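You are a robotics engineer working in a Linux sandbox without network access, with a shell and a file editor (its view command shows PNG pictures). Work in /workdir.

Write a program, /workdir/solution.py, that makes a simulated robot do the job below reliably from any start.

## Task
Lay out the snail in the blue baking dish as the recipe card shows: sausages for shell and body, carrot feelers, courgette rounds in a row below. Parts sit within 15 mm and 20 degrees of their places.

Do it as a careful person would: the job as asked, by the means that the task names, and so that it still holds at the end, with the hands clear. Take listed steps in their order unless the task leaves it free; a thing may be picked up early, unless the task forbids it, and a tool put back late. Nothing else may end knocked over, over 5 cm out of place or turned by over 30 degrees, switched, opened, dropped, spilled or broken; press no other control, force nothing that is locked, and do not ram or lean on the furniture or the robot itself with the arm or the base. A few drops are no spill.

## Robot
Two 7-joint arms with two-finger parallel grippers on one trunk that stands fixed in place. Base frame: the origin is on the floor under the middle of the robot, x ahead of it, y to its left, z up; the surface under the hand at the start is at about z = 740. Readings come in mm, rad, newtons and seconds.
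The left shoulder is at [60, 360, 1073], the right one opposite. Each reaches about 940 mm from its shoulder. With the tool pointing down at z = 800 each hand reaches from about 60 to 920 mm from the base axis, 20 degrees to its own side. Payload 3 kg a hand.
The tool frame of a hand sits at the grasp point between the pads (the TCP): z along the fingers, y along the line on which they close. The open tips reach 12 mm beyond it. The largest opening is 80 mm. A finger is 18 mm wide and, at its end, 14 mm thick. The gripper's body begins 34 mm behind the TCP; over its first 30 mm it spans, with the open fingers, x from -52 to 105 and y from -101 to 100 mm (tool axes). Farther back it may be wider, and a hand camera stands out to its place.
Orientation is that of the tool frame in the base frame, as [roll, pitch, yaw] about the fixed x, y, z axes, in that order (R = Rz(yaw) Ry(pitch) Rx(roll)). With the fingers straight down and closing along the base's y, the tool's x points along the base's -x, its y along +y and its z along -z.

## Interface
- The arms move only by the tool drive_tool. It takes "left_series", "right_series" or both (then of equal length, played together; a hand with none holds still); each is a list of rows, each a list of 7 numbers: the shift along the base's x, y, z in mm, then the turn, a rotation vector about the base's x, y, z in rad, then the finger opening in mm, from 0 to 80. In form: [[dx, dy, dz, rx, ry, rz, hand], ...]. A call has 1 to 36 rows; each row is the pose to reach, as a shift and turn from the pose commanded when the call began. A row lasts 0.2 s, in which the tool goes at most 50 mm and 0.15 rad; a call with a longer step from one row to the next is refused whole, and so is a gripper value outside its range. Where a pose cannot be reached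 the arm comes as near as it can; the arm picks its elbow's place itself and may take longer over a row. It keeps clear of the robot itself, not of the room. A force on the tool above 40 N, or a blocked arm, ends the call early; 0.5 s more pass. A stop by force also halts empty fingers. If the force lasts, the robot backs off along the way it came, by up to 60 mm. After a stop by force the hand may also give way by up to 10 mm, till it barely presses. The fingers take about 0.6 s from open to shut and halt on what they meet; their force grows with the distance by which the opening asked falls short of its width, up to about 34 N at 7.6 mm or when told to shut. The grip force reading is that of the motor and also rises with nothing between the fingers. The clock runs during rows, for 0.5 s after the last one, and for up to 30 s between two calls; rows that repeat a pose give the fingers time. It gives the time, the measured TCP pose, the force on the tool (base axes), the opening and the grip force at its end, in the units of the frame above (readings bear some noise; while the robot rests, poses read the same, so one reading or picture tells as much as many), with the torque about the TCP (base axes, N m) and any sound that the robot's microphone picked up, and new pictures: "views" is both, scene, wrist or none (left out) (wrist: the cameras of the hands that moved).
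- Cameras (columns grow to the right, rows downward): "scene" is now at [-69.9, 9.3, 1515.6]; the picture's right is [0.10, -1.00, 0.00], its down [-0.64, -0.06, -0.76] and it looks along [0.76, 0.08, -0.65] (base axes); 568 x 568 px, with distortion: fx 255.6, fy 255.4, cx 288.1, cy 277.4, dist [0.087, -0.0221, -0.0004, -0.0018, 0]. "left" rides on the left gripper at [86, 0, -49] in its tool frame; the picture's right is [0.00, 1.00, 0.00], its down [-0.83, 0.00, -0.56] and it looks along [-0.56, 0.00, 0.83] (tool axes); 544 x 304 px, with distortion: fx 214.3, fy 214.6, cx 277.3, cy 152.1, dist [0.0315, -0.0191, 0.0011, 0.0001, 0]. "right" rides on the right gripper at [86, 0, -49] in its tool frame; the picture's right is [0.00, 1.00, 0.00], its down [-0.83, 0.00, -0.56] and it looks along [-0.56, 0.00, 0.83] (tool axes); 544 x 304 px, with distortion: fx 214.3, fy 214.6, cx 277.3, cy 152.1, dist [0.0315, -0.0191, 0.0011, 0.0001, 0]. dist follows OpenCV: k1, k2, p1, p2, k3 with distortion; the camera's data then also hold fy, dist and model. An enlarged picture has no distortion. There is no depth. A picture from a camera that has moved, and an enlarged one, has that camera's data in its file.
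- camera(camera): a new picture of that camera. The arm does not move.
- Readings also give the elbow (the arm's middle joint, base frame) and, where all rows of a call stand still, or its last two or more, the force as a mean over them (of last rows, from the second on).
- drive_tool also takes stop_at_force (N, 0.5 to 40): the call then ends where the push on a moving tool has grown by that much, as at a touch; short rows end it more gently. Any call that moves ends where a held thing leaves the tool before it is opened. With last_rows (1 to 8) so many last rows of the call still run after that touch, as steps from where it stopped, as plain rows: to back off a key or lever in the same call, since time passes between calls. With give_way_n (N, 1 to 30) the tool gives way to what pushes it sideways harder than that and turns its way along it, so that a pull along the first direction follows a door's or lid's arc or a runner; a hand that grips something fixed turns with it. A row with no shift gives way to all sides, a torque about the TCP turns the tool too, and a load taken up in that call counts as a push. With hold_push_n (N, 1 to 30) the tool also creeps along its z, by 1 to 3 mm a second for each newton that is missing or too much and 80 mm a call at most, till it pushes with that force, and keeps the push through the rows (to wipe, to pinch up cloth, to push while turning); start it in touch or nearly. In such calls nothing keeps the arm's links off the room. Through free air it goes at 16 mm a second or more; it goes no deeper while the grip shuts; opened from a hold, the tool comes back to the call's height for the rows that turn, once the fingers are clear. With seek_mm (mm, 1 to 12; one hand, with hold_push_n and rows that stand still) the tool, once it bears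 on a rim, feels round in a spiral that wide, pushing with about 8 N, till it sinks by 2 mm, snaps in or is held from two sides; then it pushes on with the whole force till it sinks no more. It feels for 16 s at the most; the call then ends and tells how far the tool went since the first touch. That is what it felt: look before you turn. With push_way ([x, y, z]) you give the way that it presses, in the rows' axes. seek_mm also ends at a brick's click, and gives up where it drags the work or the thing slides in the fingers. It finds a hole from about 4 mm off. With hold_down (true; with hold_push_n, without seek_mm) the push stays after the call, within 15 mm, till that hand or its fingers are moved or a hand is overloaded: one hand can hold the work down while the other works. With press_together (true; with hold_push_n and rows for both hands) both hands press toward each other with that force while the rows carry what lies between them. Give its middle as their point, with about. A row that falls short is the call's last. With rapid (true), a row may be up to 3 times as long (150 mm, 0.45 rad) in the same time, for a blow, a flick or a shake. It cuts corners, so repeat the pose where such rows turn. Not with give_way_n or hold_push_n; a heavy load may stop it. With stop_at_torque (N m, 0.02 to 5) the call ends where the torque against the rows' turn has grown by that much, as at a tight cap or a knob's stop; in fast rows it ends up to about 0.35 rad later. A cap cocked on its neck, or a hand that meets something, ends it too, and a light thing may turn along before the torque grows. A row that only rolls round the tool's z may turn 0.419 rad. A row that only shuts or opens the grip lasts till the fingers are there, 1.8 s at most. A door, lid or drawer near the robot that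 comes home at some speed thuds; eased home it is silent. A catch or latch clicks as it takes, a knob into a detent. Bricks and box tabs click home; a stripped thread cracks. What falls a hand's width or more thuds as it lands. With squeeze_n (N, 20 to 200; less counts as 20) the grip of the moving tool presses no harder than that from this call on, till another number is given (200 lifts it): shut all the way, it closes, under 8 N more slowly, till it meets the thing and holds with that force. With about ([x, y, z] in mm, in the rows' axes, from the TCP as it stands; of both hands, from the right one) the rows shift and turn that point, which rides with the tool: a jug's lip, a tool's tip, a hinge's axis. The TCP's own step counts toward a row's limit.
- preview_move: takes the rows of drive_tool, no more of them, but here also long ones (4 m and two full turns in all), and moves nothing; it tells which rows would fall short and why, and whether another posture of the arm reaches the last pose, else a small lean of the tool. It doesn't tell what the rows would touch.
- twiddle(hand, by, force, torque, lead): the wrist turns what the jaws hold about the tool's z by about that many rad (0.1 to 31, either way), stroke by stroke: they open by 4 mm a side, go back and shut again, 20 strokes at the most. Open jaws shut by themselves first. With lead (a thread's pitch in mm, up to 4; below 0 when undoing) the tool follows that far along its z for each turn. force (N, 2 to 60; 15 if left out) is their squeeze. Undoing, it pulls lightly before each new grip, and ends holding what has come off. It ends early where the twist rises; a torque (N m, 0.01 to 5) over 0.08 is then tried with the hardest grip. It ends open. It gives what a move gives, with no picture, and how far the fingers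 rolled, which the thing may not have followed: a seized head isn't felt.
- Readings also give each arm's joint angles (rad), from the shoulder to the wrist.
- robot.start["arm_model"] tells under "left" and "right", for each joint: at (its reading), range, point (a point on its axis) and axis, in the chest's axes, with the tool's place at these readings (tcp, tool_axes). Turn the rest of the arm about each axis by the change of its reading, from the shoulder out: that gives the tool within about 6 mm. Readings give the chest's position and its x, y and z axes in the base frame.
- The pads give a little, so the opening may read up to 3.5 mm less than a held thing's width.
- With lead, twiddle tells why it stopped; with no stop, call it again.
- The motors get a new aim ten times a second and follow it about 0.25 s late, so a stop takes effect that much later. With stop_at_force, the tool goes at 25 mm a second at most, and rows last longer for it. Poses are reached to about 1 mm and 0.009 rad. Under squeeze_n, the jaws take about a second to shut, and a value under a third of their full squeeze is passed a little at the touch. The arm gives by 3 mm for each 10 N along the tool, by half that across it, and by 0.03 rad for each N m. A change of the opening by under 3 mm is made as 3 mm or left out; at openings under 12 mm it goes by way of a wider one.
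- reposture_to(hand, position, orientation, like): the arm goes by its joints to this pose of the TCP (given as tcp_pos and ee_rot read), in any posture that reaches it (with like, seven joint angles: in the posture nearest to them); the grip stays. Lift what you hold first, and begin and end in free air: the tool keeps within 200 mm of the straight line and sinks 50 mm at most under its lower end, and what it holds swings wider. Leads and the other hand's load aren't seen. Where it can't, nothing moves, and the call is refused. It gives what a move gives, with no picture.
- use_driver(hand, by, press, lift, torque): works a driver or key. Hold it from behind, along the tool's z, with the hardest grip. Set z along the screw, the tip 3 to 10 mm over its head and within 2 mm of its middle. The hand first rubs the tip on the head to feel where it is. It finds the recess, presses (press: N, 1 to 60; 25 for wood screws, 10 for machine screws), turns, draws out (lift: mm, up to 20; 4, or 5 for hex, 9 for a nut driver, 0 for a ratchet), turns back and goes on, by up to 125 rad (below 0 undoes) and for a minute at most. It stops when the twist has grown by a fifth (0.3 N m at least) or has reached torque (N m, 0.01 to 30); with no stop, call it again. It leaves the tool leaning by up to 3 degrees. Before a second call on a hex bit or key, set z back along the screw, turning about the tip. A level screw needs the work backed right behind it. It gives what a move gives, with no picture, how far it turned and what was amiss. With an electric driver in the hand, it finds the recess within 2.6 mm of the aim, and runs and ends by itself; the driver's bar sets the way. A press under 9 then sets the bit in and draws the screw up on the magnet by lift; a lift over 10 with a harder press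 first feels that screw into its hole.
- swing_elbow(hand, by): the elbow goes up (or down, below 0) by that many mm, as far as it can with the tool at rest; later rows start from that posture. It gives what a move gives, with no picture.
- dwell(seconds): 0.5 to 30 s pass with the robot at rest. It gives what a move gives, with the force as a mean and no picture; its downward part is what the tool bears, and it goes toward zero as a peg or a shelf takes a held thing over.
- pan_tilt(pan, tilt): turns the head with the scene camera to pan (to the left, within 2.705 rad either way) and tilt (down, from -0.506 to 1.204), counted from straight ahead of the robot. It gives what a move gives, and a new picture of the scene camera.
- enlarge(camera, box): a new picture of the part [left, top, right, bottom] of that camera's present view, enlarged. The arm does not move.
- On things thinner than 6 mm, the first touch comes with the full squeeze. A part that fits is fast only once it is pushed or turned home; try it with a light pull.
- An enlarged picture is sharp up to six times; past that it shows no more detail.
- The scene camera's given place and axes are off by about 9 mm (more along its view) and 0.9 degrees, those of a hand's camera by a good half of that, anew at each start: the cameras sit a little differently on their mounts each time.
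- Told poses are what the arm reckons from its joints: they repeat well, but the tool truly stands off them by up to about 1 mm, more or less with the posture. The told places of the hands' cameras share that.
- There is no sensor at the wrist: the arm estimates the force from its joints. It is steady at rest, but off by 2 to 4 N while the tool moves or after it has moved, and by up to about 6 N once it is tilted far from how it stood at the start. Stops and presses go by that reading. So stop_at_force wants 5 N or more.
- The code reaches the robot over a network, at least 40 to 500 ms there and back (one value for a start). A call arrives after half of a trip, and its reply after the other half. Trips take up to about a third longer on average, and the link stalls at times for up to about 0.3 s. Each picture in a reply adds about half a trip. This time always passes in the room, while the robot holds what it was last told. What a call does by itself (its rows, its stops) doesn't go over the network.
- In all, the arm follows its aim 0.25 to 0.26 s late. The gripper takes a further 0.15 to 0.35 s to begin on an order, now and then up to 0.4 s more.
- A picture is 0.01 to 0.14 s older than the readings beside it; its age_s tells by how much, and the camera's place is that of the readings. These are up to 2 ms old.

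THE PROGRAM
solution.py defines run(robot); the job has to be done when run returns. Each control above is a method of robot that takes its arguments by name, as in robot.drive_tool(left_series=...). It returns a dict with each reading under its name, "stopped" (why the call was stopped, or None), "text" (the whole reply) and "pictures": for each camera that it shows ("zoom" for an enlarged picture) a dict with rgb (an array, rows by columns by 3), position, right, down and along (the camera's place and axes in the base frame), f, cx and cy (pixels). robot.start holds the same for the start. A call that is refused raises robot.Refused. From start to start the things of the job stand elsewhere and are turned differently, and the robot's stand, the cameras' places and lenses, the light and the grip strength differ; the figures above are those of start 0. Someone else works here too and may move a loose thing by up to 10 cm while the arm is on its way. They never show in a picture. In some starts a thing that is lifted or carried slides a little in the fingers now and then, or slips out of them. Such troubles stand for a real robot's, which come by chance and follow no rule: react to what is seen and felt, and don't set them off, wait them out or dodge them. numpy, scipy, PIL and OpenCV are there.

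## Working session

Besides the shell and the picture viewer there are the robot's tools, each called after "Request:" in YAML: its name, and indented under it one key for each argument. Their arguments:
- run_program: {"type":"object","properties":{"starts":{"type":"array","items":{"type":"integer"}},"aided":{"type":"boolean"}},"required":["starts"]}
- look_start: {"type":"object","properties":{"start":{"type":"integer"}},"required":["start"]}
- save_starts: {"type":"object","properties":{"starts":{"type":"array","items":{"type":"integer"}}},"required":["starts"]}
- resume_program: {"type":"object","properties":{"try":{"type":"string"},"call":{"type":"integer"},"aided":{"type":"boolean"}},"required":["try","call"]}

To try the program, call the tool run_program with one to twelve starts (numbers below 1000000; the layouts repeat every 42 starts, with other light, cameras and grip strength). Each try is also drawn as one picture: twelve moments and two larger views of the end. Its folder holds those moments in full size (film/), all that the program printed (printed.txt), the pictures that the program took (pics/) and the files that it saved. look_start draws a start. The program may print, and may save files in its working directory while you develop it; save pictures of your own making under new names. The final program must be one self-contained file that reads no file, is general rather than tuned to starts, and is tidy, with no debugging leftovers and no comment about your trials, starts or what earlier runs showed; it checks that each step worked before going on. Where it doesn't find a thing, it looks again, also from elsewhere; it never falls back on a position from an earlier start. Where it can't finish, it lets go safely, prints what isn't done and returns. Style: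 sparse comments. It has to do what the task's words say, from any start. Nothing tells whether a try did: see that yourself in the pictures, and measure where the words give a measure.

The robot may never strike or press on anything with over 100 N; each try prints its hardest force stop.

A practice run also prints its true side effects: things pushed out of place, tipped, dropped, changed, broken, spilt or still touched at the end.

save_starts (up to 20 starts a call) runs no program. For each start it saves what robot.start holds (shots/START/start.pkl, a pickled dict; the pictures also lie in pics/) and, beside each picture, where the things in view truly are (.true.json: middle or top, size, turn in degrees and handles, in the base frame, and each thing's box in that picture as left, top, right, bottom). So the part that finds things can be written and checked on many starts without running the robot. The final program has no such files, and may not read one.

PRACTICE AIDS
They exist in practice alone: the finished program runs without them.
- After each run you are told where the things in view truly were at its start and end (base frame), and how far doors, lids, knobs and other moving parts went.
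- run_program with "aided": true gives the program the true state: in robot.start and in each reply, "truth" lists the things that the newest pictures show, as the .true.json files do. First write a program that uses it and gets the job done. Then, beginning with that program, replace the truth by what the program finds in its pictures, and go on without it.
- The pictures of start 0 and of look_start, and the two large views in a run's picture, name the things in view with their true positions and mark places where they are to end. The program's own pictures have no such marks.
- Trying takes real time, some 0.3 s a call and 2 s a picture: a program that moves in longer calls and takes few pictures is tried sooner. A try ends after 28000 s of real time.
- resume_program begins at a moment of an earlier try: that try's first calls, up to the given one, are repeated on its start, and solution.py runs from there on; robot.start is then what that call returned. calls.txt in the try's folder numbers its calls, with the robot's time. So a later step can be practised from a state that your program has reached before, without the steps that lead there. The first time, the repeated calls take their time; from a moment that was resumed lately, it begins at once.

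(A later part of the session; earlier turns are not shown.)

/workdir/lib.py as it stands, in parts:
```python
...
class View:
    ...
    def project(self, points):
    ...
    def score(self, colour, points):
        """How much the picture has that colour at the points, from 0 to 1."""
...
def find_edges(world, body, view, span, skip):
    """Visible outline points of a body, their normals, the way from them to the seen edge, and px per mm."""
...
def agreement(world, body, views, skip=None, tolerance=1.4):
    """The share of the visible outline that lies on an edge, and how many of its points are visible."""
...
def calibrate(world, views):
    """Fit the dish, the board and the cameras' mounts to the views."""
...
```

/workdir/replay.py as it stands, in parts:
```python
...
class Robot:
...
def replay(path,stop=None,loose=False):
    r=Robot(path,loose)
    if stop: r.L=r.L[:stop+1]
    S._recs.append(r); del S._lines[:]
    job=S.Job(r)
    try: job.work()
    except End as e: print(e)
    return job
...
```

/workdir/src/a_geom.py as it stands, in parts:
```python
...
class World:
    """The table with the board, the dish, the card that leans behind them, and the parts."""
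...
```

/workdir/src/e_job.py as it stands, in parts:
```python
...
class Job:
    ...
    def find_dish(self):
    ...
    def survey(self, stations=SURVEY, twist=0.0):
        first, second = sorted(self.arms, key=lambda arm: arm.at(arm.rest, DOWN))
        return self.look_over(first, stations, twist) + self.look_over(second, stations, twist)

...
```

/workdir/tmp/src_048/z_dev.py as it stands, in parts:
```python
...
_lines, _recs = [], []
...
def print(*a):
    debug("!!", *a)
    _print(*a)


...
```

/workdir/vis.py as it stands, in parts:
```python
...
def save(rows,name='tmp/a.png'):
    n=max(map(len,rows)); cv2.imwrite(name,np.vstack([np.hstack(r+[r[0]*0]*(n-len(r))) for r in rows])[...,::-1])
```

```bash
cd /workdir; sed -n 270,510p src/e_job.py; cat runs/055_start191/debug.txt | head -30
```

```text
        stop = arm.move((p + HOVER * UP, R), (p - 1.0 * UP, R), stop_at_force=6)
        if stop and (abs(arm.p[2] - p[2]) > 1.5 or "as much as" not in stop): debug("   set-down stop", arm.p - p, stop[:75] if "as much as" not in stop else "")
        if stop and (arm.p[2] > p[2] + 9 or arm.opening < 4):
            raise Mishap(f"the {part.kind} didn't come down")
        self.let_go(arm, gap)
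        self.check_parts(arm.view)

    def let_go(self, arm, gap):
        self.release_at(arm.load, arm.p, arm.R, arm.hold)
        arm.load, width = None, min(arm.hold.width[0], arm.opening + 3.5)
        arm.set_grip(max(width, arm.opening + 1) + gap)
        self.withdraw(arm)

    def drag(self, arm, part, drag):
        shift = self.approach(arm, part, drag.p + 6 * UP, drag.R, drag.opening)
        arm.move((drag.p + shift - 3 * UP, drag.R), stop_at_force=5)
        places, frames = dragged(part, drag, np.r_[np.zeros(4), np.linspace(0, 1, 24)])
        arm.follow(places + arm.aim_p - places[0], frames, hold_push_n=7, push_way=[0, 0, -1])
        arm.move((arm.p + 15 * UP, arm.R))
        self.withdraw(arm)
        part.p, part.R, part.known = part.p + drag.shift, rot_z(drag.turn) @ part.R, False

    def shift(self, parts, goal):
        """Bring one of the parts to the goal or nearer to that end; with no goal, out of the way."""
        best = None
        for part in parts:
            plans = self.plan(part, goal)
            if plans and (not best or plans[0][0] < best[0] - 1):
                best = *plans[0], part
            if best and best[0] < 2:
                break
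        part = self.last = best[4] if best else parts[0]
        if not best or best[0] > 9 or part.misses > 1:
            arm = self.nearest_arm(part.p)
            now = freeing_cost(self.world, arm, part)
            drag = part.flat and now > 7 - 3 * part.misses and best_drag(self.world, arm, part, now + 2 * part.misses)
            if drag:
                debug(f"  drag {part.kind} {part.p} {np.degrees(part.yaw):.0f} now {now:.1f} cost {drag.cost:.1f} by {drag.shift} {np.degrees(drag.turn):.0f}")
                part.misses = 0
                return self.drag(arm, part, drag)
            plans = self.plan(part, goal, SKEWS)
            if not plans:
                return self.make_room(part, goal)
            best = *plans[0], part
        _, arm, grasp, direct, part = best
        debug(f"  {arm.name} takes {part.kind} {part.p} tilt {np.degrees(part.tilt):.0f} cost {best[0]:.1f} direct {direct} lean {np.degrees(np.arccos(-grasp.R[2, 2])):.0f}")
        doubtful = part.tilt > 0.3 and (part.shape.rocks or part.tilt > 1.1)
        part.misses += 1
        self.pick(arm, part, grasp)
        part.misses, part.relays = 0, part.relays + (not direct)
        self.carry(arm, goal, direct)
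        part.known &= not doubtful

    def hand_over(self, giver, taker):
        """The hands face each other, and the taker grips the part from its other side."""
        world, part = self.world, giver.load
        giver.travel(world, giver.aim_p + HOVER * UP, giver.aim_R, look=True)
        self.check_hold(giver)
        giver.travel(world, MEETING, meeting_frame(giver))
        options = takeovers(world, taker, part, giver.hold, giver.p, giver.R)
        if not options:
            raise Mishap(f"the {taker.name} hand has no room on the {part.kind}")
        grasp = options[0]
        debug(f"   takeover cost {grasp.cost:.1f} width {grasp.width:.1f}", grasp.p, grasp.held_p)
        taker.grip = grasp.opening
        try:
            taker.travel(world, grasp.p - 1.4 * HOVER * grasp.R[:, 2], grasp.R)
            if taker.move((grasp.p, grasp.R), stop_at_force=8) and norm(taker.p - grasp.p) > 3:
                self.withdraw(taker)
                raise Mishap(f"the {taker.name} hand didn't get to the {part.kind}")
            self.shut_on(taker, part, grasp)
            giver.load = None
            giver.set_grip(giver.hold.width[0] + 2 * RELEASE)
            self.withdraw(giver)
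        finally:
            self.park(taker if giver.load else giver)
            giver.tangled = taker.tangled = True

    def turn_over(self, part, goal):
        """Bring a sausage's browned side up, and set it down at the goal or in the open."""
        part.flips, self.last = part.flips + 1, part
        part.upside_down = part.flips < 4
        plans, every = [], grasps(self.world, part)
        for giver, taker in (self.arms, self.arms[::-1]):
            options = self.reach(giver, every)
            options = options.distinct(options.along * 20, options.held_R[:, 2] * 3)
            for k in range(min(len(options), 30)):
                taken = takeovers(self.world, taker, part, options[k:k + 1], MEETING, meeting_frame(giver))
                if taken:
                    plans.append((options.cost[k] + taken.cost[0], giver, taker, options[k]))
        cost, giver, taker, grasp = min(plans, key=lambda plan: plan[0], default=(BARRED, None, None, None))
        debug(f"  turn over {part.kind} {part.p} cost {cost:.1f}", giver and giver.name, grasp and grasp.held_p)
        if not part.flat or cost > 10:
            return self.shift([part], goal)
        if taker.tangled:
            self.use(taker)
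        self.pick(giver, part, grasp)
        self.hand_over(giver, taker)
        part.upside_down, part.other_tone = False, part.tone
        self.carry(taker, goal, True)

    def make_room(self, part, goal):
        """Take a neighbour away from a part that can't be gripped."""
        skin = part.world(part.shape.skin)
        crowd = [other for other in self.world.others(part)
                 if other not in self.laid.values() and other.distance(skin).min() < 30]
        if not goal or not crowd:
            part.known = False
            raise Mishap(f"the {part.kind} can't be gripped")
        self.shift(crowd, None)

    def recover(self):
        """Get the hands empty and off the work."""
        for arm in self.arms:
            for _ in range(3):
                if not arm.load:
                    break
                arm.set_grip(0)
                if arm.opening < 4:
                    self.release_at(arm.load, arm.p, arm.R, arm.hold)
                    arm.load.known, arm.load = False, None
                    break
                if arm.tangled:
                    self.attempt(arm.untangle, self.world)
                if self.dish_moved:
                    self.attempt(self.follow_dish)
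                self.attempt(self.carry, arm, None, False)
            if arm.load:
                arm.move((np.array([*arm.p[:2], TABLE_Z]), arm.R), stop_at_force=6)
                part = arm.load
                self.let_go(arm, WIDE_RELEASE)
                part.known = False
            if arm.tangled and self.world:
                self.attempt(arm.untangle, self.world)

    # ------------------------------------------------------------ the recipe

    def in_place(self, part, slot, strict=False):
        shift, turn = part.offset(self.world.goal(slot))
        far, askew = (9, 11) if strict else (12.5, 16)
        return part.known and part.tilt < 0.2 and shift < far and np.degrees(turn) < askew

    def advance(self, slot):
        """Take one step toward filling the slot, unless it is filled or no part is left for it."""
        self.locate()
        world, goal = self.world, self.world.goal(slot)
        strict = not self.laid.pop(slot, None) and self.tries[slot] < 4
        free = [part for part in world.others() if part not in self.laid.values()]
        parts = sorted((part for part in free if part.kind == goal.kind), key=lambda part: norm(part.p - goal.p))
        begun = [part for part in parts if norm(part.p - goal.p) < 30] or [part for part in parts if part is self.last]
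        parts = begun[:1] or [part for part in parts if not part.suspect][:3] or parts[:1]
        aside = world.goal((goal.kind, *ASIDE, slot[3]))
        if parts and parts[0].upside_down:
            self.tries[slot] = 0
            self.turn_over(parts[0], aside)
        elif parts and parts[0].suspect:
            if world.level(parts[0].p) != FLOOR_Z and self.tries[slot] < 5:
                return self.shift(parts, aside)
            self.tries[slot], parts[0].relays, parts[0].suspect = 0, 0, False
            self.inspect()
        elif parts and self.in_place(parts[0], slot, strict):
            self.laid[slot] = parts[0]
        elif parts:
            if self.tries[slot] > 0: debug(f"{slot} try {self.tries[slot] + 1}")
            skin = goal.world(goal.shape.skin)
            blockers = [part for part in free if part is not parts[0] and part.distance(skin).min() < 14]
            self.shift(blockers or parts, None if blockers else goal)

    def fill(self, slot):
        while self.tries[slot] < 14 and self.troubles < 40:
            if not self.attempt(self.advance, slot):
                self.recover()
            if slot in self.laid or all(part.kind != slot[0] or part.searches >= 3 or part in self.laid.values()
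                                        for part in self.world.parts):
                return
            self.tries[slot] += 1

    def missing(self, slots=SLOTS):
        return [slot for slot in slots if slot not in self.laid or not self.in_place(self.laid[slot], slot)]

    def inspect(self):
        views = self.survey(SURVEY[:3])
        self.confirm_dish(views)
        adjust(self.world, [self.world.dish], views, (8, 5, 3, 2), sliding)
        for part in self.world.contents():
            chosen = best_views(part, views, least=0.4)
            if len(chosen) > 1:
                found, quality = fit(self.world, part, chosen, (6, 4, 3, 2), part)
                adopt(part, found)
                part.known = quality > 0.55
        gentle = np.median(self.squeezes or 0) < GENTLE_GRIP
        for part, tone in paleness(self.world, self.world.contents(), views).items():
            part.tone, part.pale = tone, tone > max(0.3, part.other_tone - 0.15)
            part.suspect = part.upside_down = part.pale and gentle and part.shape.rocks and part.flips < 4
            if tone > 0.1: debug(f"   inspection: {part.kind} {part.p} pale {tone:.2f} grip {np.median(self.squeezes):.1f}")
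        self.laid = {slot: part for slot, part in self.laid.items() if not part.upside_down}
        self.locate()

    def work(self):
        for _ in range(3):
            if self.attempt(self.begin):
                break
            self.recover()
        else:
            return
        slots = []
        for step in RECIPE:
            slots += step
            for _ in range(3):
                for slot in slots + step:
                    self.fill(slot)
                if self.attempt(self.inspect) and not self.missing(slots):
                    break
                debug("inspection:", self.missing(slots))
                self.recover()
                for part in self.world.parts:
                    part.searches = min(part.searches, 2)


def run(robot):
    job = Job(robot)
    try:
        job.work()
    finally:
        job.recover()
        for arm in job.arms:
            job.attempt(job.park, arm)
    debug("END", " ".join(f"{slot[0][:2]}:{part.offset(job.world.goal(slot))[0]:.0f}/{np.degrees(part.offset(job.world.goal(slot))[1]):.0f}" for slot, part in job.laid.items()), "DISH", job.world.dish.p[0], job.world.dish.p[1], job.world.dish.yaw)
    for kind, right, above, _ in job.missing():
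        print(f"Not done: the {kind} {right:.0f} mm right of and {above:.0f} mm above the dish's middle.")
    for part in job.laid.values():
        if part.pale:
            print(f"Not done: the {part.kind} sausage still has its pale side up.")
    if not job.missing():
        print("The snail is laid out.")
[19] !! Trouble: the dish isn't where it seemed to be.
[38] !! Trouble: the dish isn't where it seemed to be.
[57] !! Trouble: the dish isn't where it seemed to be.
[59] END  DISH 716.2814194943745 20.695915318021772 -0.00879553735233288
[59] !! Not done: the round 150 mm right of and -95 mm above the dish's middle.
[59] !! Not done: the round 100 mm right of and -95 mm above the dish's middle.
[59] !! Not done: the round 50 mm right of and -95 mm above the dish's middle.
[59] !! Not done: the round 0 mm right of and -95 mm above the dish's middle.
[59] !! Not done: the round -50 mm right of and -95 mm above the dish's middle.
[59] !! Not done: the round -100 mm right of and -95 mm above the dish's middle.
[59] !! Not done: the round -150 mm right of and -95 mm above the dish's middle.
[59] !! Not done: the horseshoe -64 mm right of and 18 mm above the dish's middle.
[59] !! Not done: the tight -24 mm right of and 35 mm above the dish's middle.
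[59] !! Not done: the long -85 mm right of and 63 mm above the dish's middle.
[59] !! Not done: the long -85 mm right of and -28 mm above the dish's middle.
[59] !! Not done: the short -4 mm right of and 70 mm above the dish's middle.
[59] !! Not done: the short -4 mm right of and -0 mm above the dish's middle.
[59] !! Not done: the straight 12 mm right of and -53 mm above the dish's middle.
[59] !! Not done: the straight 86 mm right of and -12 mm above the dish's middle.
[59] !! Not done: the carrot 86 mm right of and 72 mm above the dish's middle.
[59] !! Not done: the carrot 137 mm right of and 62 mm above the dish's middle.
[59] real 231 s, cpu 3 s
```

View /workdir/runs/055_start191/pics/004_scene.png

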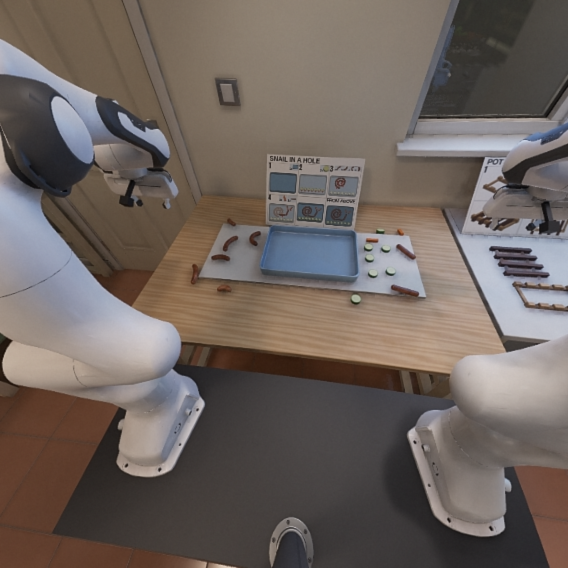

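```bash
cd /workdir; ls shots | head -80 | tr '\n' ' '; cat t_a.py; cat rl.py; cat runs/055_start191/calls.txt | head -32; python - <<'E'
from PIL import Image
import glob
fs=sorted(glob.glob('runs/055_start191/pics/0[012]*_[lr]*.png'))[2:16]
im=Image.new('RGB',(544*3,304*5))
for i,f in enumerate(fs): im.paste(Image.open(f),(544*(i%3),304*(i//3)))
im.save('tmp/b.png')
E
```

```text
0 1 10 11 12 126 127 128 129 13 130 131 132 133 134 135 136 137 138 139 14 140 141 142 143 144 145 15 16 168 169 17 170 171 172 173 174 175 176 177 178 179 18 180 181 182 183 184 185 186 187 19 2 20 21 22 23 24 25 26 27 28 29 3 30 31 4 5 6 7 8 9 import sys,os; sys.path.insert(0,os.path.dirname(sys.argv[1]))
import replay, pickle, numpy as np, solution as S, vis, rl, sys
views=[]
old=S.Arm.see
def see(self,reply=None):
    v=old(self,reply); v.i=self.robot.i; views.append(v); return v
S.Arm.see=see
job=replay.replay(sys.argv[1],int(sys.argv[2]))
for v in views: v.scores={}
job.robot=None
for a in job.arms: a.robot=None
pickle.dump((job,views),open(sys.argv[3],'wb'))
import pickle,sys,cv2,numpy as np
def load(path):
    L=pickle.load(open(path,'rb'))
    for n,kw,rep in L:
        for k,c in rep['pictures'].items(): c['rgb']=cv2.imdecode(c['rgb'],cv2.IMREAD_COLOR)
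    return L
if __name__=='__main__':
    np.set_printoptions(suppress=True,precision=2,linewidth=200)
    L=load(sys.argv[1]); a=int(sys.argv[2]) if len(sys.argv)>2 else 0; b=int(sys.argv[3]) if len(sys.argv)>3 else 9999
    for i,(n,kw,rep) in list(enumerate(L))[a:b]:
        h='left' if 'left_series' in kw else 'right' if 'right_series' in kw else None
        if h:
            S=np.array(kw[h+'_series'])
            print(i,h,len(S),S[-1],{k:v for k,v in kw.items() if 'series' not in k and v!='none'},rep[h+'_tcp_pos'],rep[h+'_ee_rot'],rep[h+'_opening'],rep['stopped'] or '', *( [rep[h+'_joint angles']] if '-j' in sys.argv else []))
        else: print(i,n,kw)
1 3.1 s drive_tool
2 5.6 s drive_tool
3 5.8 s camera
4 10.2 s drive_tool
5 12.8 s drive_tool
6 16.6 s drive_tool
7 20.8 s drive_tool
8 23.0 s drive_tool
9 26.2 s drive_tool
10 30.6 s drive_tool
11 36.2 s drive_tool
12 37.9 s drive_tool
13 42.2 s drive_tool
14 44.8 s drive_tool
15 48.6 s drive_tool
16 52.8 s drive_tool
17 55.0 s drive_tool
18 58.2 s drive_tool
19 62.6 s drive_tool
20 68.6 s drive_tool
21 70.5 s drive_tool
22 70.7 s camera
23 75.0 s drive_tool
24 77.5 s drive_tool
25 81.4 s drive_tool
26 85.6 s drive_tool
27 87.8 s drive_tool
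28 91.0 s drive_tool
29 95.5 s drive_tool
30 101.0 s drive_tool
31 102.7 s drive_tool
32 107.0 s drive_tool
```

View /workdir/tmp/b.png

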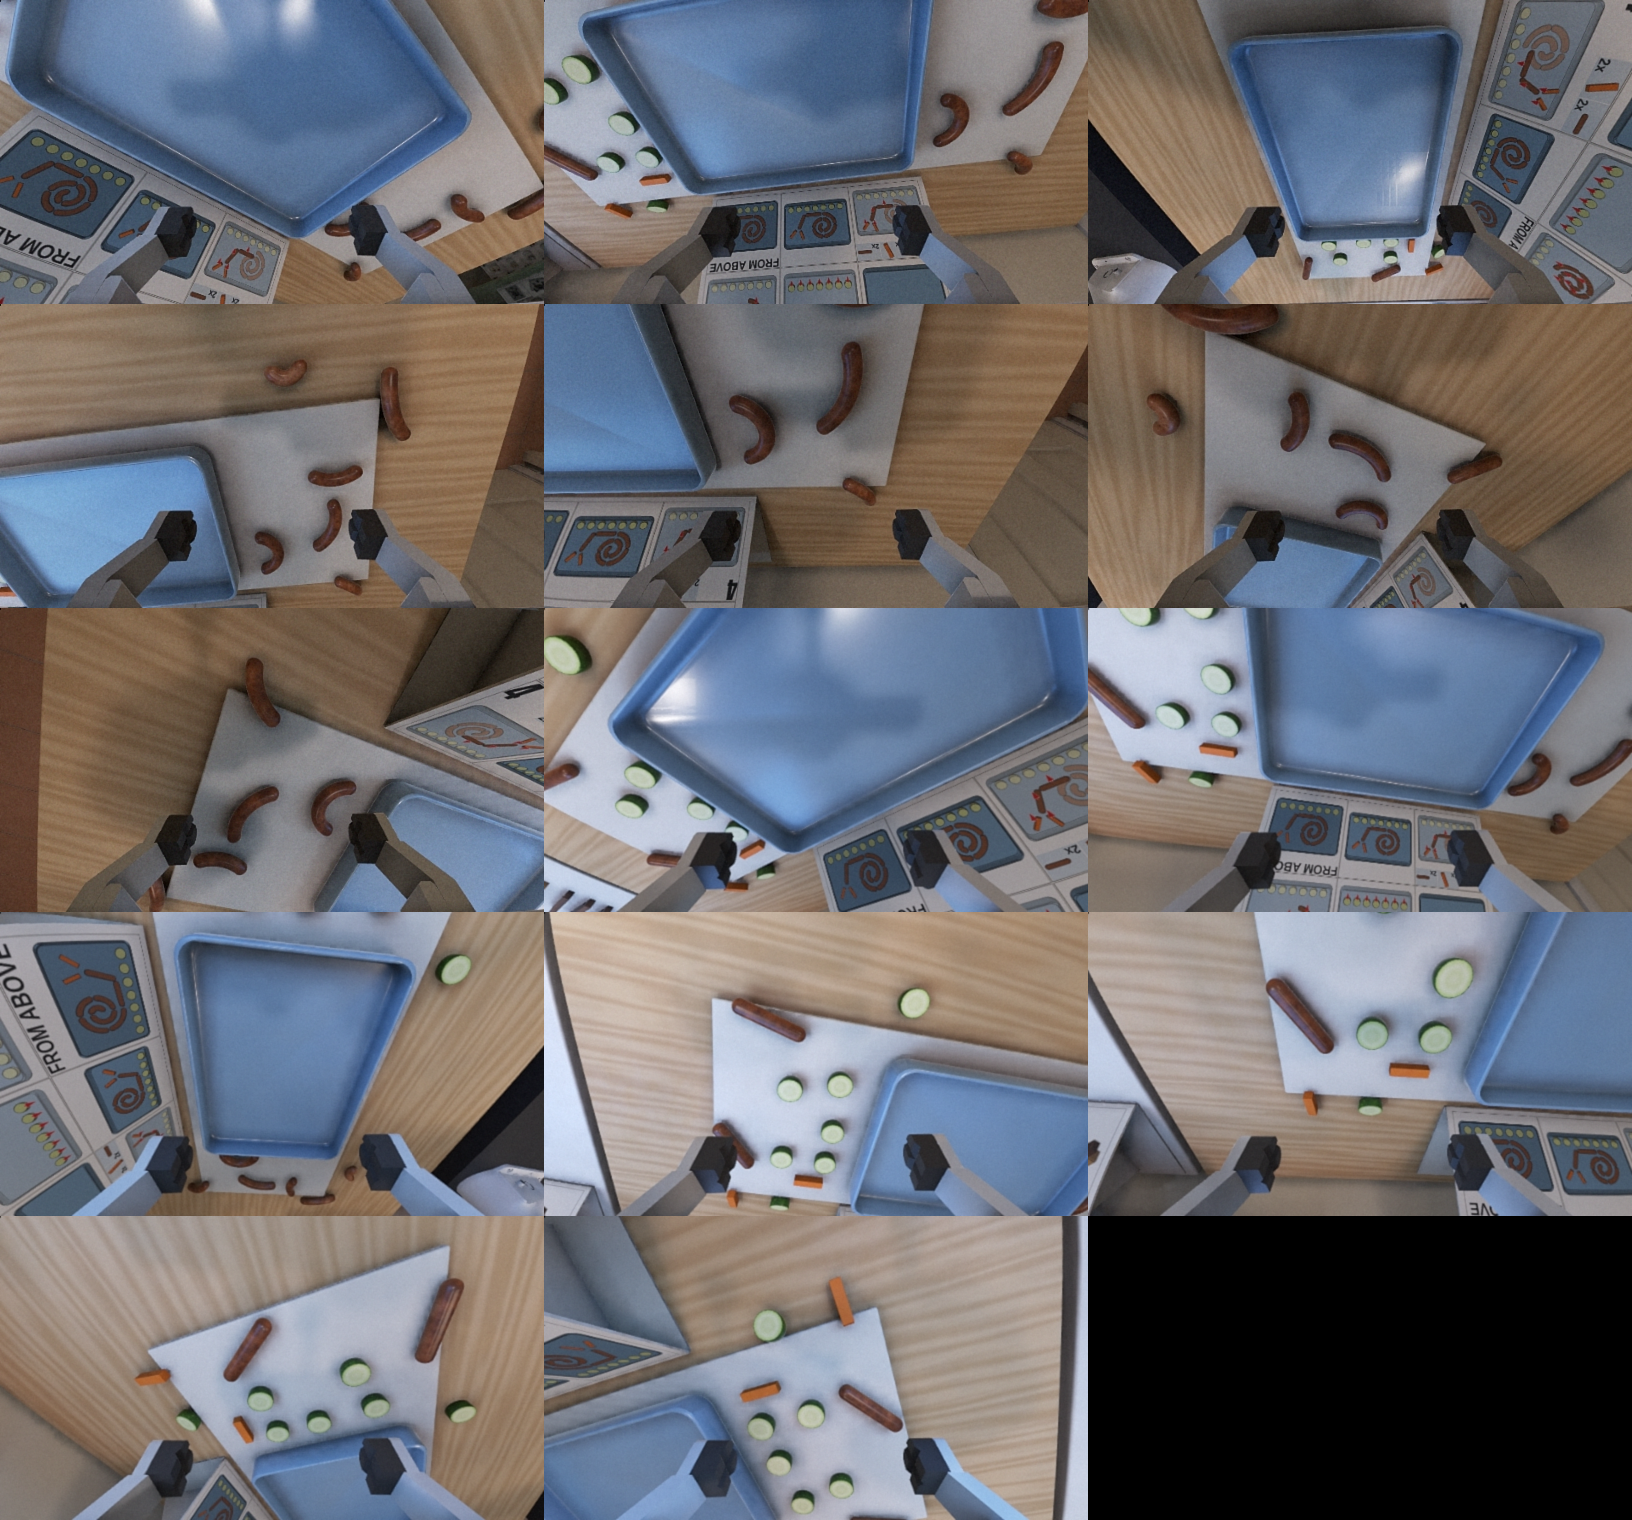

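```bash
cd /workdir; export OMP_NUM_THREADS=1; cat replay.py | head -60; cat vis.py | head -50; cat build.sh final.sh; cat shots/23/pics/000_scene.true.json | head -c 900
```

```text
"""Replay a log against the current solution; when the log ends or diverges, a kinematic stand-in without pictures stops the run."""
import sys, rl, numpy as np, solution as S
class End(BaseException): pass
class Refused(Exception): pass
class Robot:
    Refused=Refused
    def __init__(s,path,loose=False): s.L=rl.load(path); s.start=s.L[0][2]; s.i=0; s.loose=loose; s.log=[0]
    def __getattr__(s,name):
        def call(**kw):
            s.i+=1
            if s.i>=len(s.L): raise End('log ended')
            n,k,rep=s.L[s.i]
            if n!=name or set(k)!=set(kw): raise End(f'diverged at {s.i}: {n} {list(k)} vs {name} {list(kw)}')
            for key in k:
                if 'series' in key and not s.loose and abs(np.array(k[key][-1])-kw[key][-1]).max()>3: raise End(f'diverged at {s.i}: {np.array(k[key][-1])} vs {np.array(kw[key][-1])}')
            s.log.append(0)
            return rep
        return call
def replay(path,stop=None,loose=False):
    r=Robot(path,loose)
    if stop: r.L=r.L[:stop+1]
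    S._recs.append(r); del S._lines[:]
    job=S.Job(r)
    try: job.work()
    except End as e: print(e)
    return job
if __name__=='__main__':
    job=replay(sys.argv[1],int(sys.argv[2]) if len(sys.argv)>2 else None)
    print('\n'.join(S._lines[-30:]))
from lib import *
def crop(w,v,c,bodies,colour=None,S=200,half=45):
    px=v.project(np.array(c,float)); sc=v.f[0]/((np.array(c)-v.p)@v.R[2]); k=S/(2*half*sc)
    M=np.array([[k,0,S/2-k*px[0]],[0,k,S/2-k*px[1]]])
    if colour:
        v.score(colour,np.array([c],float)); im=np.uint8(np.dstack([v.scores[colour]]*3)*255)
    else: im=v.rgb
    im=cv2.warpAffine(im,M,(S,S),flags=cv2.INTER_CUBIC)
    for b in bodies:
        P,N,way,s=find_edges(w,b,v,3,b)
        if len(P):
            for q,x in zip(v.project(P)@M[:,:2].T+M[:,2],way): cv2.circle(im,tuple(int(a) for a in np.round(q)),1,(255,0,0) if np.isnan(x) else (0,255,0) if abs(x)<1.5 else (255,255,0),-1)
    return cv2.putText(im,str(getattr(v,'i','')),(2,12),0,.4,(0,255,255))
def save(rows,name='tmp/a.png'):
    n=max(map(len,rows)); cv2.imwrite(name,np.vstack([np.hstack(r+[r[0]*0]*(n-len(r))) for r in rows])[...,::-1])
#!/bin/sh
cat src/[a-d]_*.py > lib.py
cat src/[a-e]_*.py src/z_dev.py > solution.py
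python -m pyflakes solution.py 2>/dev/null; python -c "import solution"
#!/bin/sh
cat src/[a-e]_*.py | grep -v -E 'debug\(|^ *_d = ' > ${1:-solution.py}
python -m py_compile ${1:-solution.py}
{"time_s": 0.0, "things": [{"name": "tight curled sausage", "centre": [456.0, 331.0, 749.0], "size": [52.0, 28.0, 18.0], "yaw": 94.0, "tilt": 180, "foot_top_z": [740.0, 758.0], "box": [202, 333, 217, 340]}, {"name": "horseshoe sausage", "centre": [740.0, 275.0, 761.0], "size": [90.0, 45.0, 18.0], "yaw": 0.0, "tilt": 0, "foot_top_z": [752.0, 770.0], "box": [236, 277, 247, 291]}, {"name": "short curved sausage", "centre": [604.0, 387.0, 761.0], "size": [78.0, 27.0, 18.0], "yaw": -88.0, "tilt": 0, "foot_top_z": [752.0, 770.0], "box": [198, 301, 217, 308]}, {"name": "short curved sausage", "centre": [846.0, 414.0, 758.0], "size": [78.0, 27.0, 18.0], "yaw": 40.0, "tilt": 43, "foot_top_z": [735.0, 782.0], "box": [214, 265, 223, 273]}, {"name": "long curved sausage", "centre": [696.0, 378.0, 761.0], "size": [102.0, 31.0, 18.0], "yaw": -19.0, "tilt": 0, "foot_top_z": [752.0, 770.0], "box": [210,
```

```bash
cd /workdir; cat src/c_arm.py src/d_plan.py
```

```text
# ---------------------------------------------------------------- arms

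class Mishap(Exception):
    """A step went wrong; the job looks again and retries."""


def tool_frame(yaw, lean=(0, 0, 0)):
    return rot(lean) @ rot_z(yaw) @ DOWN


def carried(points, p, R):
    """Points of the tool frame, in the base frame for each of the tool's poses."""
    return points @ inverse(R) + p[..., None, :]


class Arm:
    def __init__(self, robot, name, side):
        self.robot, self.name, self.side, self.camera = robot, name, side, Camera()
        self.shoulder = np.array(robot.start["chest position"]) + (60, 360 * side, 0)
        self.rest = np.array([590.0, 560.0 * side, 1010.0])
        self.load, self.hold, self.view, self.tangled = None, None, None, False
        self.read(robot.start)
        self.aim_p, self.aim_R, self.grip = self.p, self.R, 80.0

    def read(self, reply):
        self.p = np.array(reply[self.name + "_tcp_pos"], float)
        self.R = Rotation.from_euler("xyz", reply[self.name + "_ee_rot"]).as_matrix()
        self.opening, self.squeeze = float(reply[self.name + "_opening"]), float(reply[self.name + "_gripper_force"])
        self.tangled |= abs(reply[self.name + "_joint angles"][2]) > 1.5

    def angles(self, p, R):
        """The tool's lean, its yaw, and how far that is from the middle of the wrist's range."""
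        lean, way = swing(-UP, R[..., 2]), p - self.shoulder
        level = rot(-lean) @ R
        middle = np.arctan2(way[..., 1], way[..., 0]) - 0.98 * self.side
        twist = wrap(np.arctan2(-level[..., 1, 0], -level[..., 0, 0]) - middle)
        return lean, middle + twist, twist

    def slack(self, p, R):
        """How far a pose is inside the limits of the arm's stretch and of the wrist's roll."""
        way = p - 207 * R[..., 2] - self.shoulder
        stretch = np.hypot(dot(way, R[..., 2]), norm(np.cross(way, R[..., 2])) - 88)
        return np.minimum(719.4 - stretch, 150 * (2.58 - abs(self.angles(p, R)[2])))

    def overreach(self, p, R):
        """How far the tool points outward of the forearm, which makes the wrist flip over."""
        way = (p - 207 * R[..., 2] - self.shoulder) * (1, 1, 0)
        return np.arcsin(dot(R[..., 2], unit(way))) - (norm(way) - 345) / 520

    def path(self, *poses):
        """Rows, as places and orientations, on straight lines from the first pose through the others."""
        keys = [np.r_[p, np.hstack(self.angles(p, R)[:2])] for p, R in poses]
        rows = [keys[0][None]]
        for a, b in zip(keys, keys[1:]):
            count = max(norm(b[:3] - a[:3]) / 34, (norm(b[3:6] - a[3:6]) + abs(b[6] - a[6])) / 0.11)
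            rows.append(np.linspace(a, b, int(count + 0.99) + 1)[1:])
        rows = np.vstack(rows)
        return rows[:, :3], tool_frame(rows[:, 6], rows[:, 3:6])

    def follow(self, places, frames, look=False, **options):
        """Drive through the rows; gives the reason of an early stop, or None."""
        rows = list(zip(places, frames))
        gripping = not self.load and abs(self.opening - self.grip) > 3 and len(rows) > 1
        rows = rows[1:] + rows[-1:] * max(1, gripping * (7 - len(rows)))
        while rows:
            base_p = self.aim_p + 0.3 * (self.p - self.aim_p)
            base_R = rot(0.3 * rotvec(self.R @ self.aim_R.T)) @ self.aim_R
            series = []
            while rows and len(series) < 36 and not (series and norm(np.array(series[-1][3:6])) > 2.3):
                self.aim_p, self.aim_R = rows.pop(0)
                series.append(np.r_[self.aim_p - base_p, rotvec(self.aim_R @ base_R.T), self.grip].tolist())
            views = "wrist" if look and not rows else "none"
            reply = self.robot.drive_tool(**{self.name + "_series": series}, views=views, **options)
            self.read(reply)
            if reply["stopped"] or not self.at(self.aim_p, self.aim_R):
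                self.aim_p, self.aim_R = self.p, self.R
                self.tangled |= not reply["stopped"]
                return reply["stopped"] or "it fell short"
        if look:
            self.see(reply)
        return None

    def see(self, reply=None):
        if self.name not in (reply or {}).get("pictures", {}):
            reply = self.robot.camera(camera=self.name)
        self.view = View(reply["pictures"][self.name], self.camera, (self.p, self.R, self.opening))
        return self.view

    def move(self, *poses, **options):
        return self.follow(*self.path((self.aim_p, self.aim_R), *poses), **options)

        self.grip = float(np.clip(opening, 0, 80))
        for _ in range(3):
            before = self.opening
            self.move(squeeze_n=20)
            holding = not self.grip and self.squeeze > 8
            if holding or abs(self.opening - self.grip) < 2 or abs(self.opening - before) < 0.5:
                break

    def at(self, p, R):
        return norm(self.p - p) < 7 and norm(rotvec(self.R @ R.T)) < 0.07

    def outline(self):
        """Points on the hand and on what it holds, in the tool frame."""
        load = [carried(self.load.shape.skin, self.hold.held_p[0], self.hold.held_R[0])] if self.load else []
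        return np.vstack([HAND_POINTS, finger_points(max(self.grip, self.opening)), *load])

    def travel(self, world, p, R, look=False):
        """Go to the pose above the dish's rim and clear of the card."""
        outline, routes = self.outline(), []

        def lifted(places, frames):
            lowest = carried(outline, places, frames)[..., 2].min(-1)
            return places + np.multiply.outer(np.maximum(RIM_Z + 12 - lowest, 0), UP), frames

        start, end = lifted(self.aim_p, self.aim_R), lifted(p, R)
        for pull in (0, 40, 90, 150, 220):
            vias = [(q - (pull, 0, 0), frame) for q, frame in (start, end)]
            legs = (self.path((self.aim_p, self.aim_R), start), lifted(*self.path(start, *vias, end)),
                    self.path(end, (p, R)))
            places, frames = (np.concatenate([leg[k][i > 0:] for i, leg in enumerate(legs)]) for k in (0, 1))
            room = world.card_distance(carried(outline, places, frames)).min(-1)
            margin = min(room.min() - min(room[0], room[-1], 20), self.slack(places, frames)[1:].min(initial=0))
            routes.append((min(margin, -1), places, frames))
            if margin >= -1:
                break
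        stop = self.follow(*max(routes, key=lambda route: route[0])[1:], look=look)
        if stop:
            raise Mishap(f"the {self.name} hand didn't get there: {stop}")

    def untangle(self, world):
        """Rise, and take up the first posture again at the place of rest."""
        try:
            self.travel(world, self.rest, DOWN)
        except Mishap:
            self.move((np.array([*self.p[:2], self.rest[2]]), self.R))
        with contextlib.suppress(self.robot.Refused):
            self.read(self.robot.reposture_to(hand=self.name, position=self.rest.tolist(),
                                              orientation=[np.pi, 0, np.pi],
                                              like=list(self.robot.start[self.name + "_joint angles"])))
        self.aim_p, self.aim_R, self.tangled = self.p, self.R, False

    def look(self, world, p, turn=0.0, lean=0.0):
        """A view from that place or a nearer one; turn and outward lean count from the way from the shoulder."""
        way = unit((p - self.shoulder) * (1, 1, 0))
        R = tool_frame(np.arctan2(way[1], way[0]) + self.side * np.clip(turn, -3.2, 1.3), lean * np.cross(way, UP))
        for p in p - np.arange(0, norm((p - self.shoulder)[:2]) - 340, 10)[:, None] * way:
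            if self.slack(p, R) > 15 and world.card_distance(carried(self.outline(), p, R)).min() > 20:
                break
        self.travel(world, p, R, look=True)
        return self.view


# ---------------------------------------------------------------- planning

BARRED = 1e3
RELEASE, WIDE_RELEASE, HOVER = 4.0, 14.0, 50.0
SKEWS = np.radians([-42, -21, 0, 21, 42])
MEETING = np.array([600.0, 0.0, 925.0])


class Options:
    """Candidates, as named arrays of one length."""

    def __init__(self, **fields):
        vars(self).update(fields)

    def __len__(self):
        return self.cost.size

    def __getitem__(self, index):
        return Options(**{name: value[index] for name, value in vars(self).items()})

    def best(self, count=None):
        order = np.argsort(self.cost, kind="stable")
        return self[order[self.cost[order] < BARRED][:count]]

    def distinct(self, *keys):
        """The first candidate of each group whose keys round to the same numbers."""
        return self[np.sort(np.unique(np.column_stack(keys).round() + 0.0, axis=0, return_index=True)[1])]


def product(*lists):
    return [grid.ravel() for grid in np.meshgrid(*lists, indexing="ij")]


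def cramp(room, comfort, least, scale):
    """A cost that grows as the room falls under what is comfortable, and bars less than the least."""
    return (np.maximum(comfort - room, 0) / scale) ** 2 + 3 * BARRED * (room < least)


def headroom(world, points):
    return (points[..., 2] - world.level(points)).min(-1)


def finger_cost(world, p, R, opening, skip, least=1.2):
    points = carried(finger_points(opening), p, R)
    return (cramp(world.distance(points + 3 * UP, skip).min(-1), 5.0, least, 2.0)
            + cramp(headroom(world, points), 1.8, 0.6, 1.5))


def hand_cost(world, p, R, skip=None):
    return cramp(world.distance(carried(HAND_POINTS, p, R), skip).min(-1), 12, 4, 7)


def arm_cost(arm, p, R):
    lean = np.arccos(np.minimum(-R[..., 2, 2], 1))
    return cramp(arm.slack(p, R), 25, 5, 18) + 2.5 * lean ** 2 + np.clip(6 * arm.overreach(p, R), 0, 2.5)


def failure_cost(world, p, R):
    return sum(1.5 * np.exp(-(norm(p - grasp.p) / 14) ** 2) * (R[..., 1] @ grasp.R[:, 1]) ** 4
               for grasp in world.failed_grasps)


def grasps(world, part, skews=(0.0,), quick=False):
    """Tool poses that grip the part, with its pose in the tool frame (held_p, held_R) once the pads have squared it."""
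    centre, along, cost = part.shape.grips()
    i, roll, skew, pitch = product(np.arange(len(cost)), np.radians([0] if quick else [0, -6, 6, -12, 12]), skews,
                                   np.radians(np.arange(-42, 43, 7)))
    centre, along, cost = centre[i], along[i], cost[i] + 8 * roll ** 2 + 3 * abs(skew) + 6 * skew ** 2
    squared, pivot = rot_z(skew) @ part.R, part.world(centre)
    tangent, face = turned(squared, along), turned(squared, np.cross(UP, along))
    y = turned(rot(roll[:, None] * tangent), unit(np.cross(UP, tangent)))
    z = turned(rot(pitch[:, None] * y), unit(y * y[:, 2:] - UP))
    R = np.stack([np.cross(y, z), y, z], -1)
    low, high = part.shape.extent(centre, along, turned(inverse(squared), y))
    first, last = part.shape.extent(centre, np.where(skew[:, None], R[..., 0], tangent) @ part.R, y @ part.R)
    width, spread, middle = high - low, last - first, pivot + (first + last)[:, None] / 2 * y
    place = middle - (low + high)[:, None] / 2 * y - turned(squared, centre)
    tube = isinstance(part.shape, Tube)
    settling = swing(facing(face, y), y) * (not tube)
    jammed = (width > 26) | (world.distance(carried(part.shape.skin[::3], place + 2 * UP, squared), part).min(-1) < -2)
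    cost = cost + 8 * norm(settling) ** 2 + BARRED * (norm(settling) > np.where(width < 25, 0.8, 0.3))
    cost = cost + BARRED * ((spread > 64) | (jammed & (skew != 0)))

    i = np.flatnonzero(cost < BARRED)
    depth, gap = product([4.5, 1.5], [4.5]) if quick else product([6.5, 4.5, 3, 1.5, 0, -1.5], [7, 4.5, 2.5])
    p = middle[i, None] + (depth - TIP)[:, None] * z[i, None]
    opening, slant = spread[i, None] + 2 * gap, abs(dot(z, tangent))[i, None]
    bite = depth * np.sqrt(1 - slant ** 2) + 5 * slant if tube else depth + 2.5 + 0 * slant
    cost = (cost[i, None] + cramp(bite, 6.5, 1, 3.2) + cramp(gap, 7, 0, 4)
            + finger_cost(world, p, R[i, None], opening, part))
    pick = np.arange(len(i)), cost.argmin(1)
    found = Options(p=p[pick], R=R[i], opening=opening[pick], cost=cost[pick], width=width[i], along=along[i],
                    skew=skew[i], held_p=place[i] - p[pick], held_R=(rot(settling) @ squared)[i]).best()
    found = found[np.tile(np.arange(len(found)), 2)]
    found.R[:len(found) // 2] *= (-1, -1, 1)
    found.cost = found.cost + hand_cost(world, found.p, found.R) + failure_cost(world, found.p, found.R)
    found.held_p, found.held_R = turned(inverse(found.R), found.held_p), inverse(found.R) @ found.held_R
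    return found.best()


def resting(world, shape, p, R, held_p, held_R, opening):
    """The tool's places lifted or lowered till the part, or else a fingertip, is down; and the fall that is left."""
    part = headroom(world, carried(shape.skin[::2], p + turned(R, held_p), R @ held_R))
    down = np.minimum(part, headroom(world, carried(finger_points(opening), p, R)) - 1.0)
    return p - down[..., None] * UP, part - down


def layings(world, arm, part, goal, options, shifts, count):
    """The best tool poses (to_p, to_R) that lay the part at the goal, shifted a little where room is short."""
    i, turn = product(np.arange(len(options)), np.arange(0, 6.28, PERIOD.get(part.kind, 7)))
    options = options[i]
    options.to_R = rot_z(turn) @ goal.R @ inverse(options.held_R)
    options.to_p = goal.p - turned(options.to_R, options.held_p)
    options.cost = options.cost + arm_cost(arm, options.to_p, options.to_R)
    options = options.best()
    options = options.distinct(options.to_R.reshape(-1, 9) * 14, (options.to_p - goal.p) / 2)[:count]
    options.to_p, fall = resting(world, part.shape, options.to_p, options.to_R, options.held_p, options.held_R,
                                 options.width + RELEASE)
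    options.cost = options.cost + cramp(-fall, -1, -7, 3) + hand_cost(world, options.to_p, options.to_R, part)
    options = options.best()
    skin = goal.world(part.shape.skin) + shifts[:, None]
    room = world.part_distance(skin, part).min(-1)
    cost = (finger_cost(world, options.to_p[:, None] + shifts, options.to_R[:, None], options.width[:, None] + RELEASE,
                        part, -1.5) + (norm(shifts) / 4.5) ** 2 + cramp(room, 3.5, -0.5, 2))
    options.to_p, options.cost = options.to_p + shifts[cost.argmin(1)], options.cost + cost.min(1)
    return options.best()


def disc(radius, step):
    x, y = product(*[np.arange(-radius, radius + 0.1, step)] * 2)
    points = np.stack([x, y, 0 * x], -1)
    return points[norm(points) < radius + step / 2]


def levelled(options, share):
    """Tool orientations at yaw 0 that close level and level the part by that share; and the cost of the rest."""
    tangent = turned(options.held_R, options.along)
    pitch = wrap(2 * np.arctan2(tangent[:, 2], tangent[:, 0])) / 2
    return DOWN @ rot(np.outer(share * pitch, (0, 1, 0))), 3 * (1 - share) * abs(pitch)


def relay_cost(part, options):
    """What it adds to a grasp's cost to set the part down on an open surface."""
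    costs = []
    for share in (1.0, 0.5):
        R, cost = levelled(options, share)
        bottom = carried(part.shape.skin[::2], turned(R, options.held_p), R @ options.held_R)[..., 2].min(-1)
        hand, finger = ((points @ inverse(R))[..., 2].min(-1) - bottom for points in (HAND_POINTS, finger_points(20)))
        costs.append(cost + cramp(hand, 14, 6, 7) + cramp(finger, 0, -6, 3) + 1.5 * np.arccos(-R[:, 2, 2]) ** 2)
    return np.minimum(*costs)


def relays(world, arm, part, grasp, taker, goal):
    """Tool poses that set the held part down in the open, where the taker's arm gets it easily."""
    x, y = product(np.arange(-140, 141, 20), np.arange(-400, 401, 20))
    spots = world.board.world(np.stack([x, y, 0 * x], -1))
    spots[:, 2] = world.level(spots) + part.shape.half_height
    spots = spots[world.distance(spots + 60 * UP) > 25]
    askew = grasp.held_R[0, 1, 2]
    tipping = (0.42 if part.kind == "round" else 0.32) * np.sign(askew) * (abs(askew) > 0.4)  # so that it falls flat
    i, yaw, share, roll = product(np.arange(len(spots)), np.arange(12) * np.pi / 6, [1.0, 0.5, 0.0], list({0, tipping}))
    options, opening = grasp[np.zeros(len(i), int)], grasp.width + WIDE_RELEASE
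    R, slanting = levelled(options, share)
    R = options.to_R = rot_z(yaw) @ rot(np.outer(roll, (1, 0, 0))) @ R
    p = options.to_p = spots[i] - turned(R, options.held_p)
    slots = np.array([world.goal(slot).p for step in RECIPE for slot in step])
    options.cost = (arm_cost(arm, p, R) + cramp(-norm((spots - taker.shoulder)[:, :2]), -740, -np.inf, 35)[i]
                    + cramp(world.part_distance(spots, part), 55, 12, 30)[i] + 0.002 * norm(p - arm.p)
                    + cramp(norm(spots[:, None] - slots).min(1), 50 if goal else 90, 0, 50 if goal else 30)[i]
                    + 0.1 * norm(rotvec(R @ arm.R.T)) + slanting + 25 * (roll != tipping))
    options = options.best(3000)
    options.to_p, fall = resting(world, part.shape, options.to_p, options.to_R, options.held_p, options.held_R, opening)
    p, R = options.to_p, options.to_R
    skin = carried(part.shape.skin[::2], p + turned(R, options.held_p), R @ options.held_R)
    edge = -rect_distance(world.board.local(skin), *world.board.shape.size).max(-1)
    wall = abs(rect_distance(world.dish.local(skin), *Dish.size[:2])).min(-1) - 4
    room = np.minimum.reduce([world.part_distance(skin, part).min(-1), wall - 6, edge + 12])
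    options.cost = (options.cost + cramp(room, 28, 4, 12) + BARRED * (edge < 0) + cramp(-fall, -1, -12, 3)
                    + hand_cost(world, p, R, part) + finger_cost(world, p, R, opening, part))
    return options.best()


def meeting_frame(arm):
    quarter = -arm.side * np.pi / 2
    return tool_frame(quarter, (quarter, 0, 0))


def takeovers(world, taker, part, hold, p, R):
    """Grasps from its other side, of a part that the other hand holds out at that pose."""
    options = grasps(world, part.moved(p, np.eye(3)), quick=True)
    options.opening, options.R = options.width + 11, R @ hold.held_R @ DOWN @ inverse(options.held_R)
    options.p = p + turned(R, hold.held_p) - turned(options.R, options.held_p)
    fingers = carried(finger_points(options.opening), options.p, options.R)
    room = KDTree(carried(finger_points(hold.width[0] + 2 * RELEASE), p, R)).query(fingers)[0].min(-1)
    lowest = carried(HAND_POINTS, options.p - HOVER * options.R[..., 2], options.R)[..., 2].min(-1)
    options.cost = (options.cost + cramp(room, 12, 6, 2.5) + cramp(-options.R[..., 2] @ R[:, 2], 1, 0.85, 0.1)
                    + cramp(lowest - RIM_Z, 20, 8, 12) + 0.5 * taker.angles(options.p, options.R)[2] ** 2
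                    + relay_cost(part, options))
    return options.best()


def dragged(part, options, share):
    """The tool's poses once that share of the drags is done."""
    turn = rot_z(share * options.turn)
    return part.p + np.multiply.outer(share, options.shift) + turned(turn, options.p - part.p), turn @ options.R


def drags(world, arm, part):
    """Ways to slide a flat part by a shift and a turn, under both fingertips; the tool starts at p, R."""
    shifts, shares = disc(70, 10), np.linspace(0, 1, 7)
    i, turn = product(np.arange(len(shifts)), [0] if part.kind == "round" else np.radians(np.arange(-48, 49, 8)))
    skin = carried(part.shape.skin[::2] @ part.R.T, part.p + shares[:, None, None] * shifts[i],
                   rot_z(np.outer(shares, turn)))
    room = world.distance(skin + 3 * UP, part).min(-1)
    outside = rect_distance(world.board.local(skin), *world.board.shape.size).min(-1)
    free = (room.min(0) > np.minimum(room[0], 2) - 1) & (outside[-1] < np.maximum(outside[0], 50))
    free &= (world.level(skin[-1]) == world.level(part.p)).all(-1) & (norm(shifts[i]) + abs(turn) > 0)

    pairs = part.world(part.shape.drag_points())
    move, k, pitch, flip = product(np.flatnonzero(free), np.arange(len(pairs)),
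                                   [0, -0.25, 0.25, -0.45, 0.45, -0.6, 0.6, -0.72, 0.72], [1, -1])
    span = flip[:, None] * (pairs[k, 1] - pairs[k, 0])
    R = tool_frame(np.arctan2(-span[:, 0], span[:, 1]), pitch[:, None] * unit(span))
    p = pairs[k].mean(1) - TIP * R[..., 2] + 9 * np.sign(R[:, 2, :1].round(2)) * R[..., 0]
    options = Options(p=p, R=R, opening=norm(span) - 14, shift=shifts[i[move]], turn=turn[move], move=move)
    options.cost = 1 + norm(options.shift) / 80 + abs(options.turn) / 1.5

    def tip_cost(p, R):
        return cramp(world.distance(carried(finger_points(options.opening), p, R), part).min(-1), 3, 0.5, 2)

    for cost in (lambda p, R: arm_cost(arm, p, R), lambda p, R: hand_cost(world, p, R, part), tip_cost):
        if options:
            options.cost = options.cost + 0.5 * np.max([cost(*dragged(part, options, s)) for s in shares[::2]], 0)
            options = options.best()
    return options.distinct(options.move) if options else options


def freeing_cost(world, arm, part, quick=False):
    """The cost of taking the part up and setting it down in the open."""
    options = grasps(world, part, SKEWS, quick)
    options.cost = options.cost + arm_cost(arm, options.p, options.R)
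    options = options.best()
    return (options.cost + relay_cost(part, options)).min() if options else BARRED


def best_drag(world, arm, part, limit):
    """The drag after which the part is easiest to take, if that costs less than the limit in all."""
    best, pose = None, (part.p, part.R)
    for drag in drags(world, arm, part):
        if drag.cost < limit - 1:
            part.p, part.R = pose[0] + drag.shift, rot_z(drag.turn) @ pose[1]
            cost = drag.cost + freeing_cost(world, arm, part, quick=True)
            if cost < limit:
                best, limit = drag, cost
    part.p, part.R = pose
    return best
```

```bash
cd /workdir; export OMP_NUM_THREADS=1; grep -o '"name": "[^"]*dish[^}]*}' shots/23/pics/000_scene.true.json; cat > t_cal.py <<'E'
import sys, replay, rl, numpy as np, cv2, solution as S
np.set_printoptions(suppress=True,precision=3,linewidth=200)
def load(path):
    r=replay.Robot(path,True); S._recs.append(r)
    job=S.Job(r)
    job.world=w=S.World(*job.find_dish())
    return job,w,job.survey()
def draw(w,views,name='tmp/b.png',colour='blue',body=None):
    ims=[]
    for v in views:
        b=body or w.dish
        P,N,way,s=S.find_edges(w,b,v,3.5,b)
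        v.score(colour,np.array([b.p]))
        im=np.uint8(0.5*v.rgb+0.5*255*v.scores[colour][...,None])
        for q,x in zip(v.project(P),way): cv2.circle(im,tuple(int(a) for a in np.round(q)),2,(255,0,0) if np.isnan(x) else (0,255,0) if abs(x)<1.5 else (255,255,0),-1)
        ims.append(im)
    while len(ims)%3: ims.append(ims[0]*0)
    cv2.imwrite(name,np.vstack([np.hstack(ims[i:i+3]) for i in range(0,len(ims),3)])[...,::-1])
if __name__=='__main__':
    job,w,views=load(sys.argv[1])
    print(w.dish.p,w.dish.yaw)
    S.calibrate(w,views)
    print(w.dish.p,w.dish.yaw,w.board.p,S.agreement(w,w.dish,views))
    for a in job.arms: print(a.camera.white,a.camera.shift,a.camera.turn)
    print([round(S.agreement(w,w.dish,[v])[0],2) for v in views])
    draw(w,views)
E
python t_cal.py runs/055_start191/log.pkl
```

```text
[720.594  21.839 789.5  ] 0.014083575027017405
[719.15   19.193 789.498] -0.008121453229316228 [709.842  17.074 746.   ] (np.float64(0.25988509865853554), 697)
[0.022 0.    0.007] [ 4.66   6.255 -9.468] [-0.002 -0.002  0.011]
[-0.033  0.     0.073] [ 2.212 -2.363 -1.979] [-0.009  0.002  0.014]
[np.float64(0.24), np.float64(0.3), np.float64(0.35), np.float64(0.7), np.float64(0.35), np.float64(0.27), np.float64(0.0), np.float64(0.22), np.float64(0.32), np.float64(0.21), np.float64(1.0), np.float64(0.01), np.float64(0.02), np.float64(0.0)]
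```

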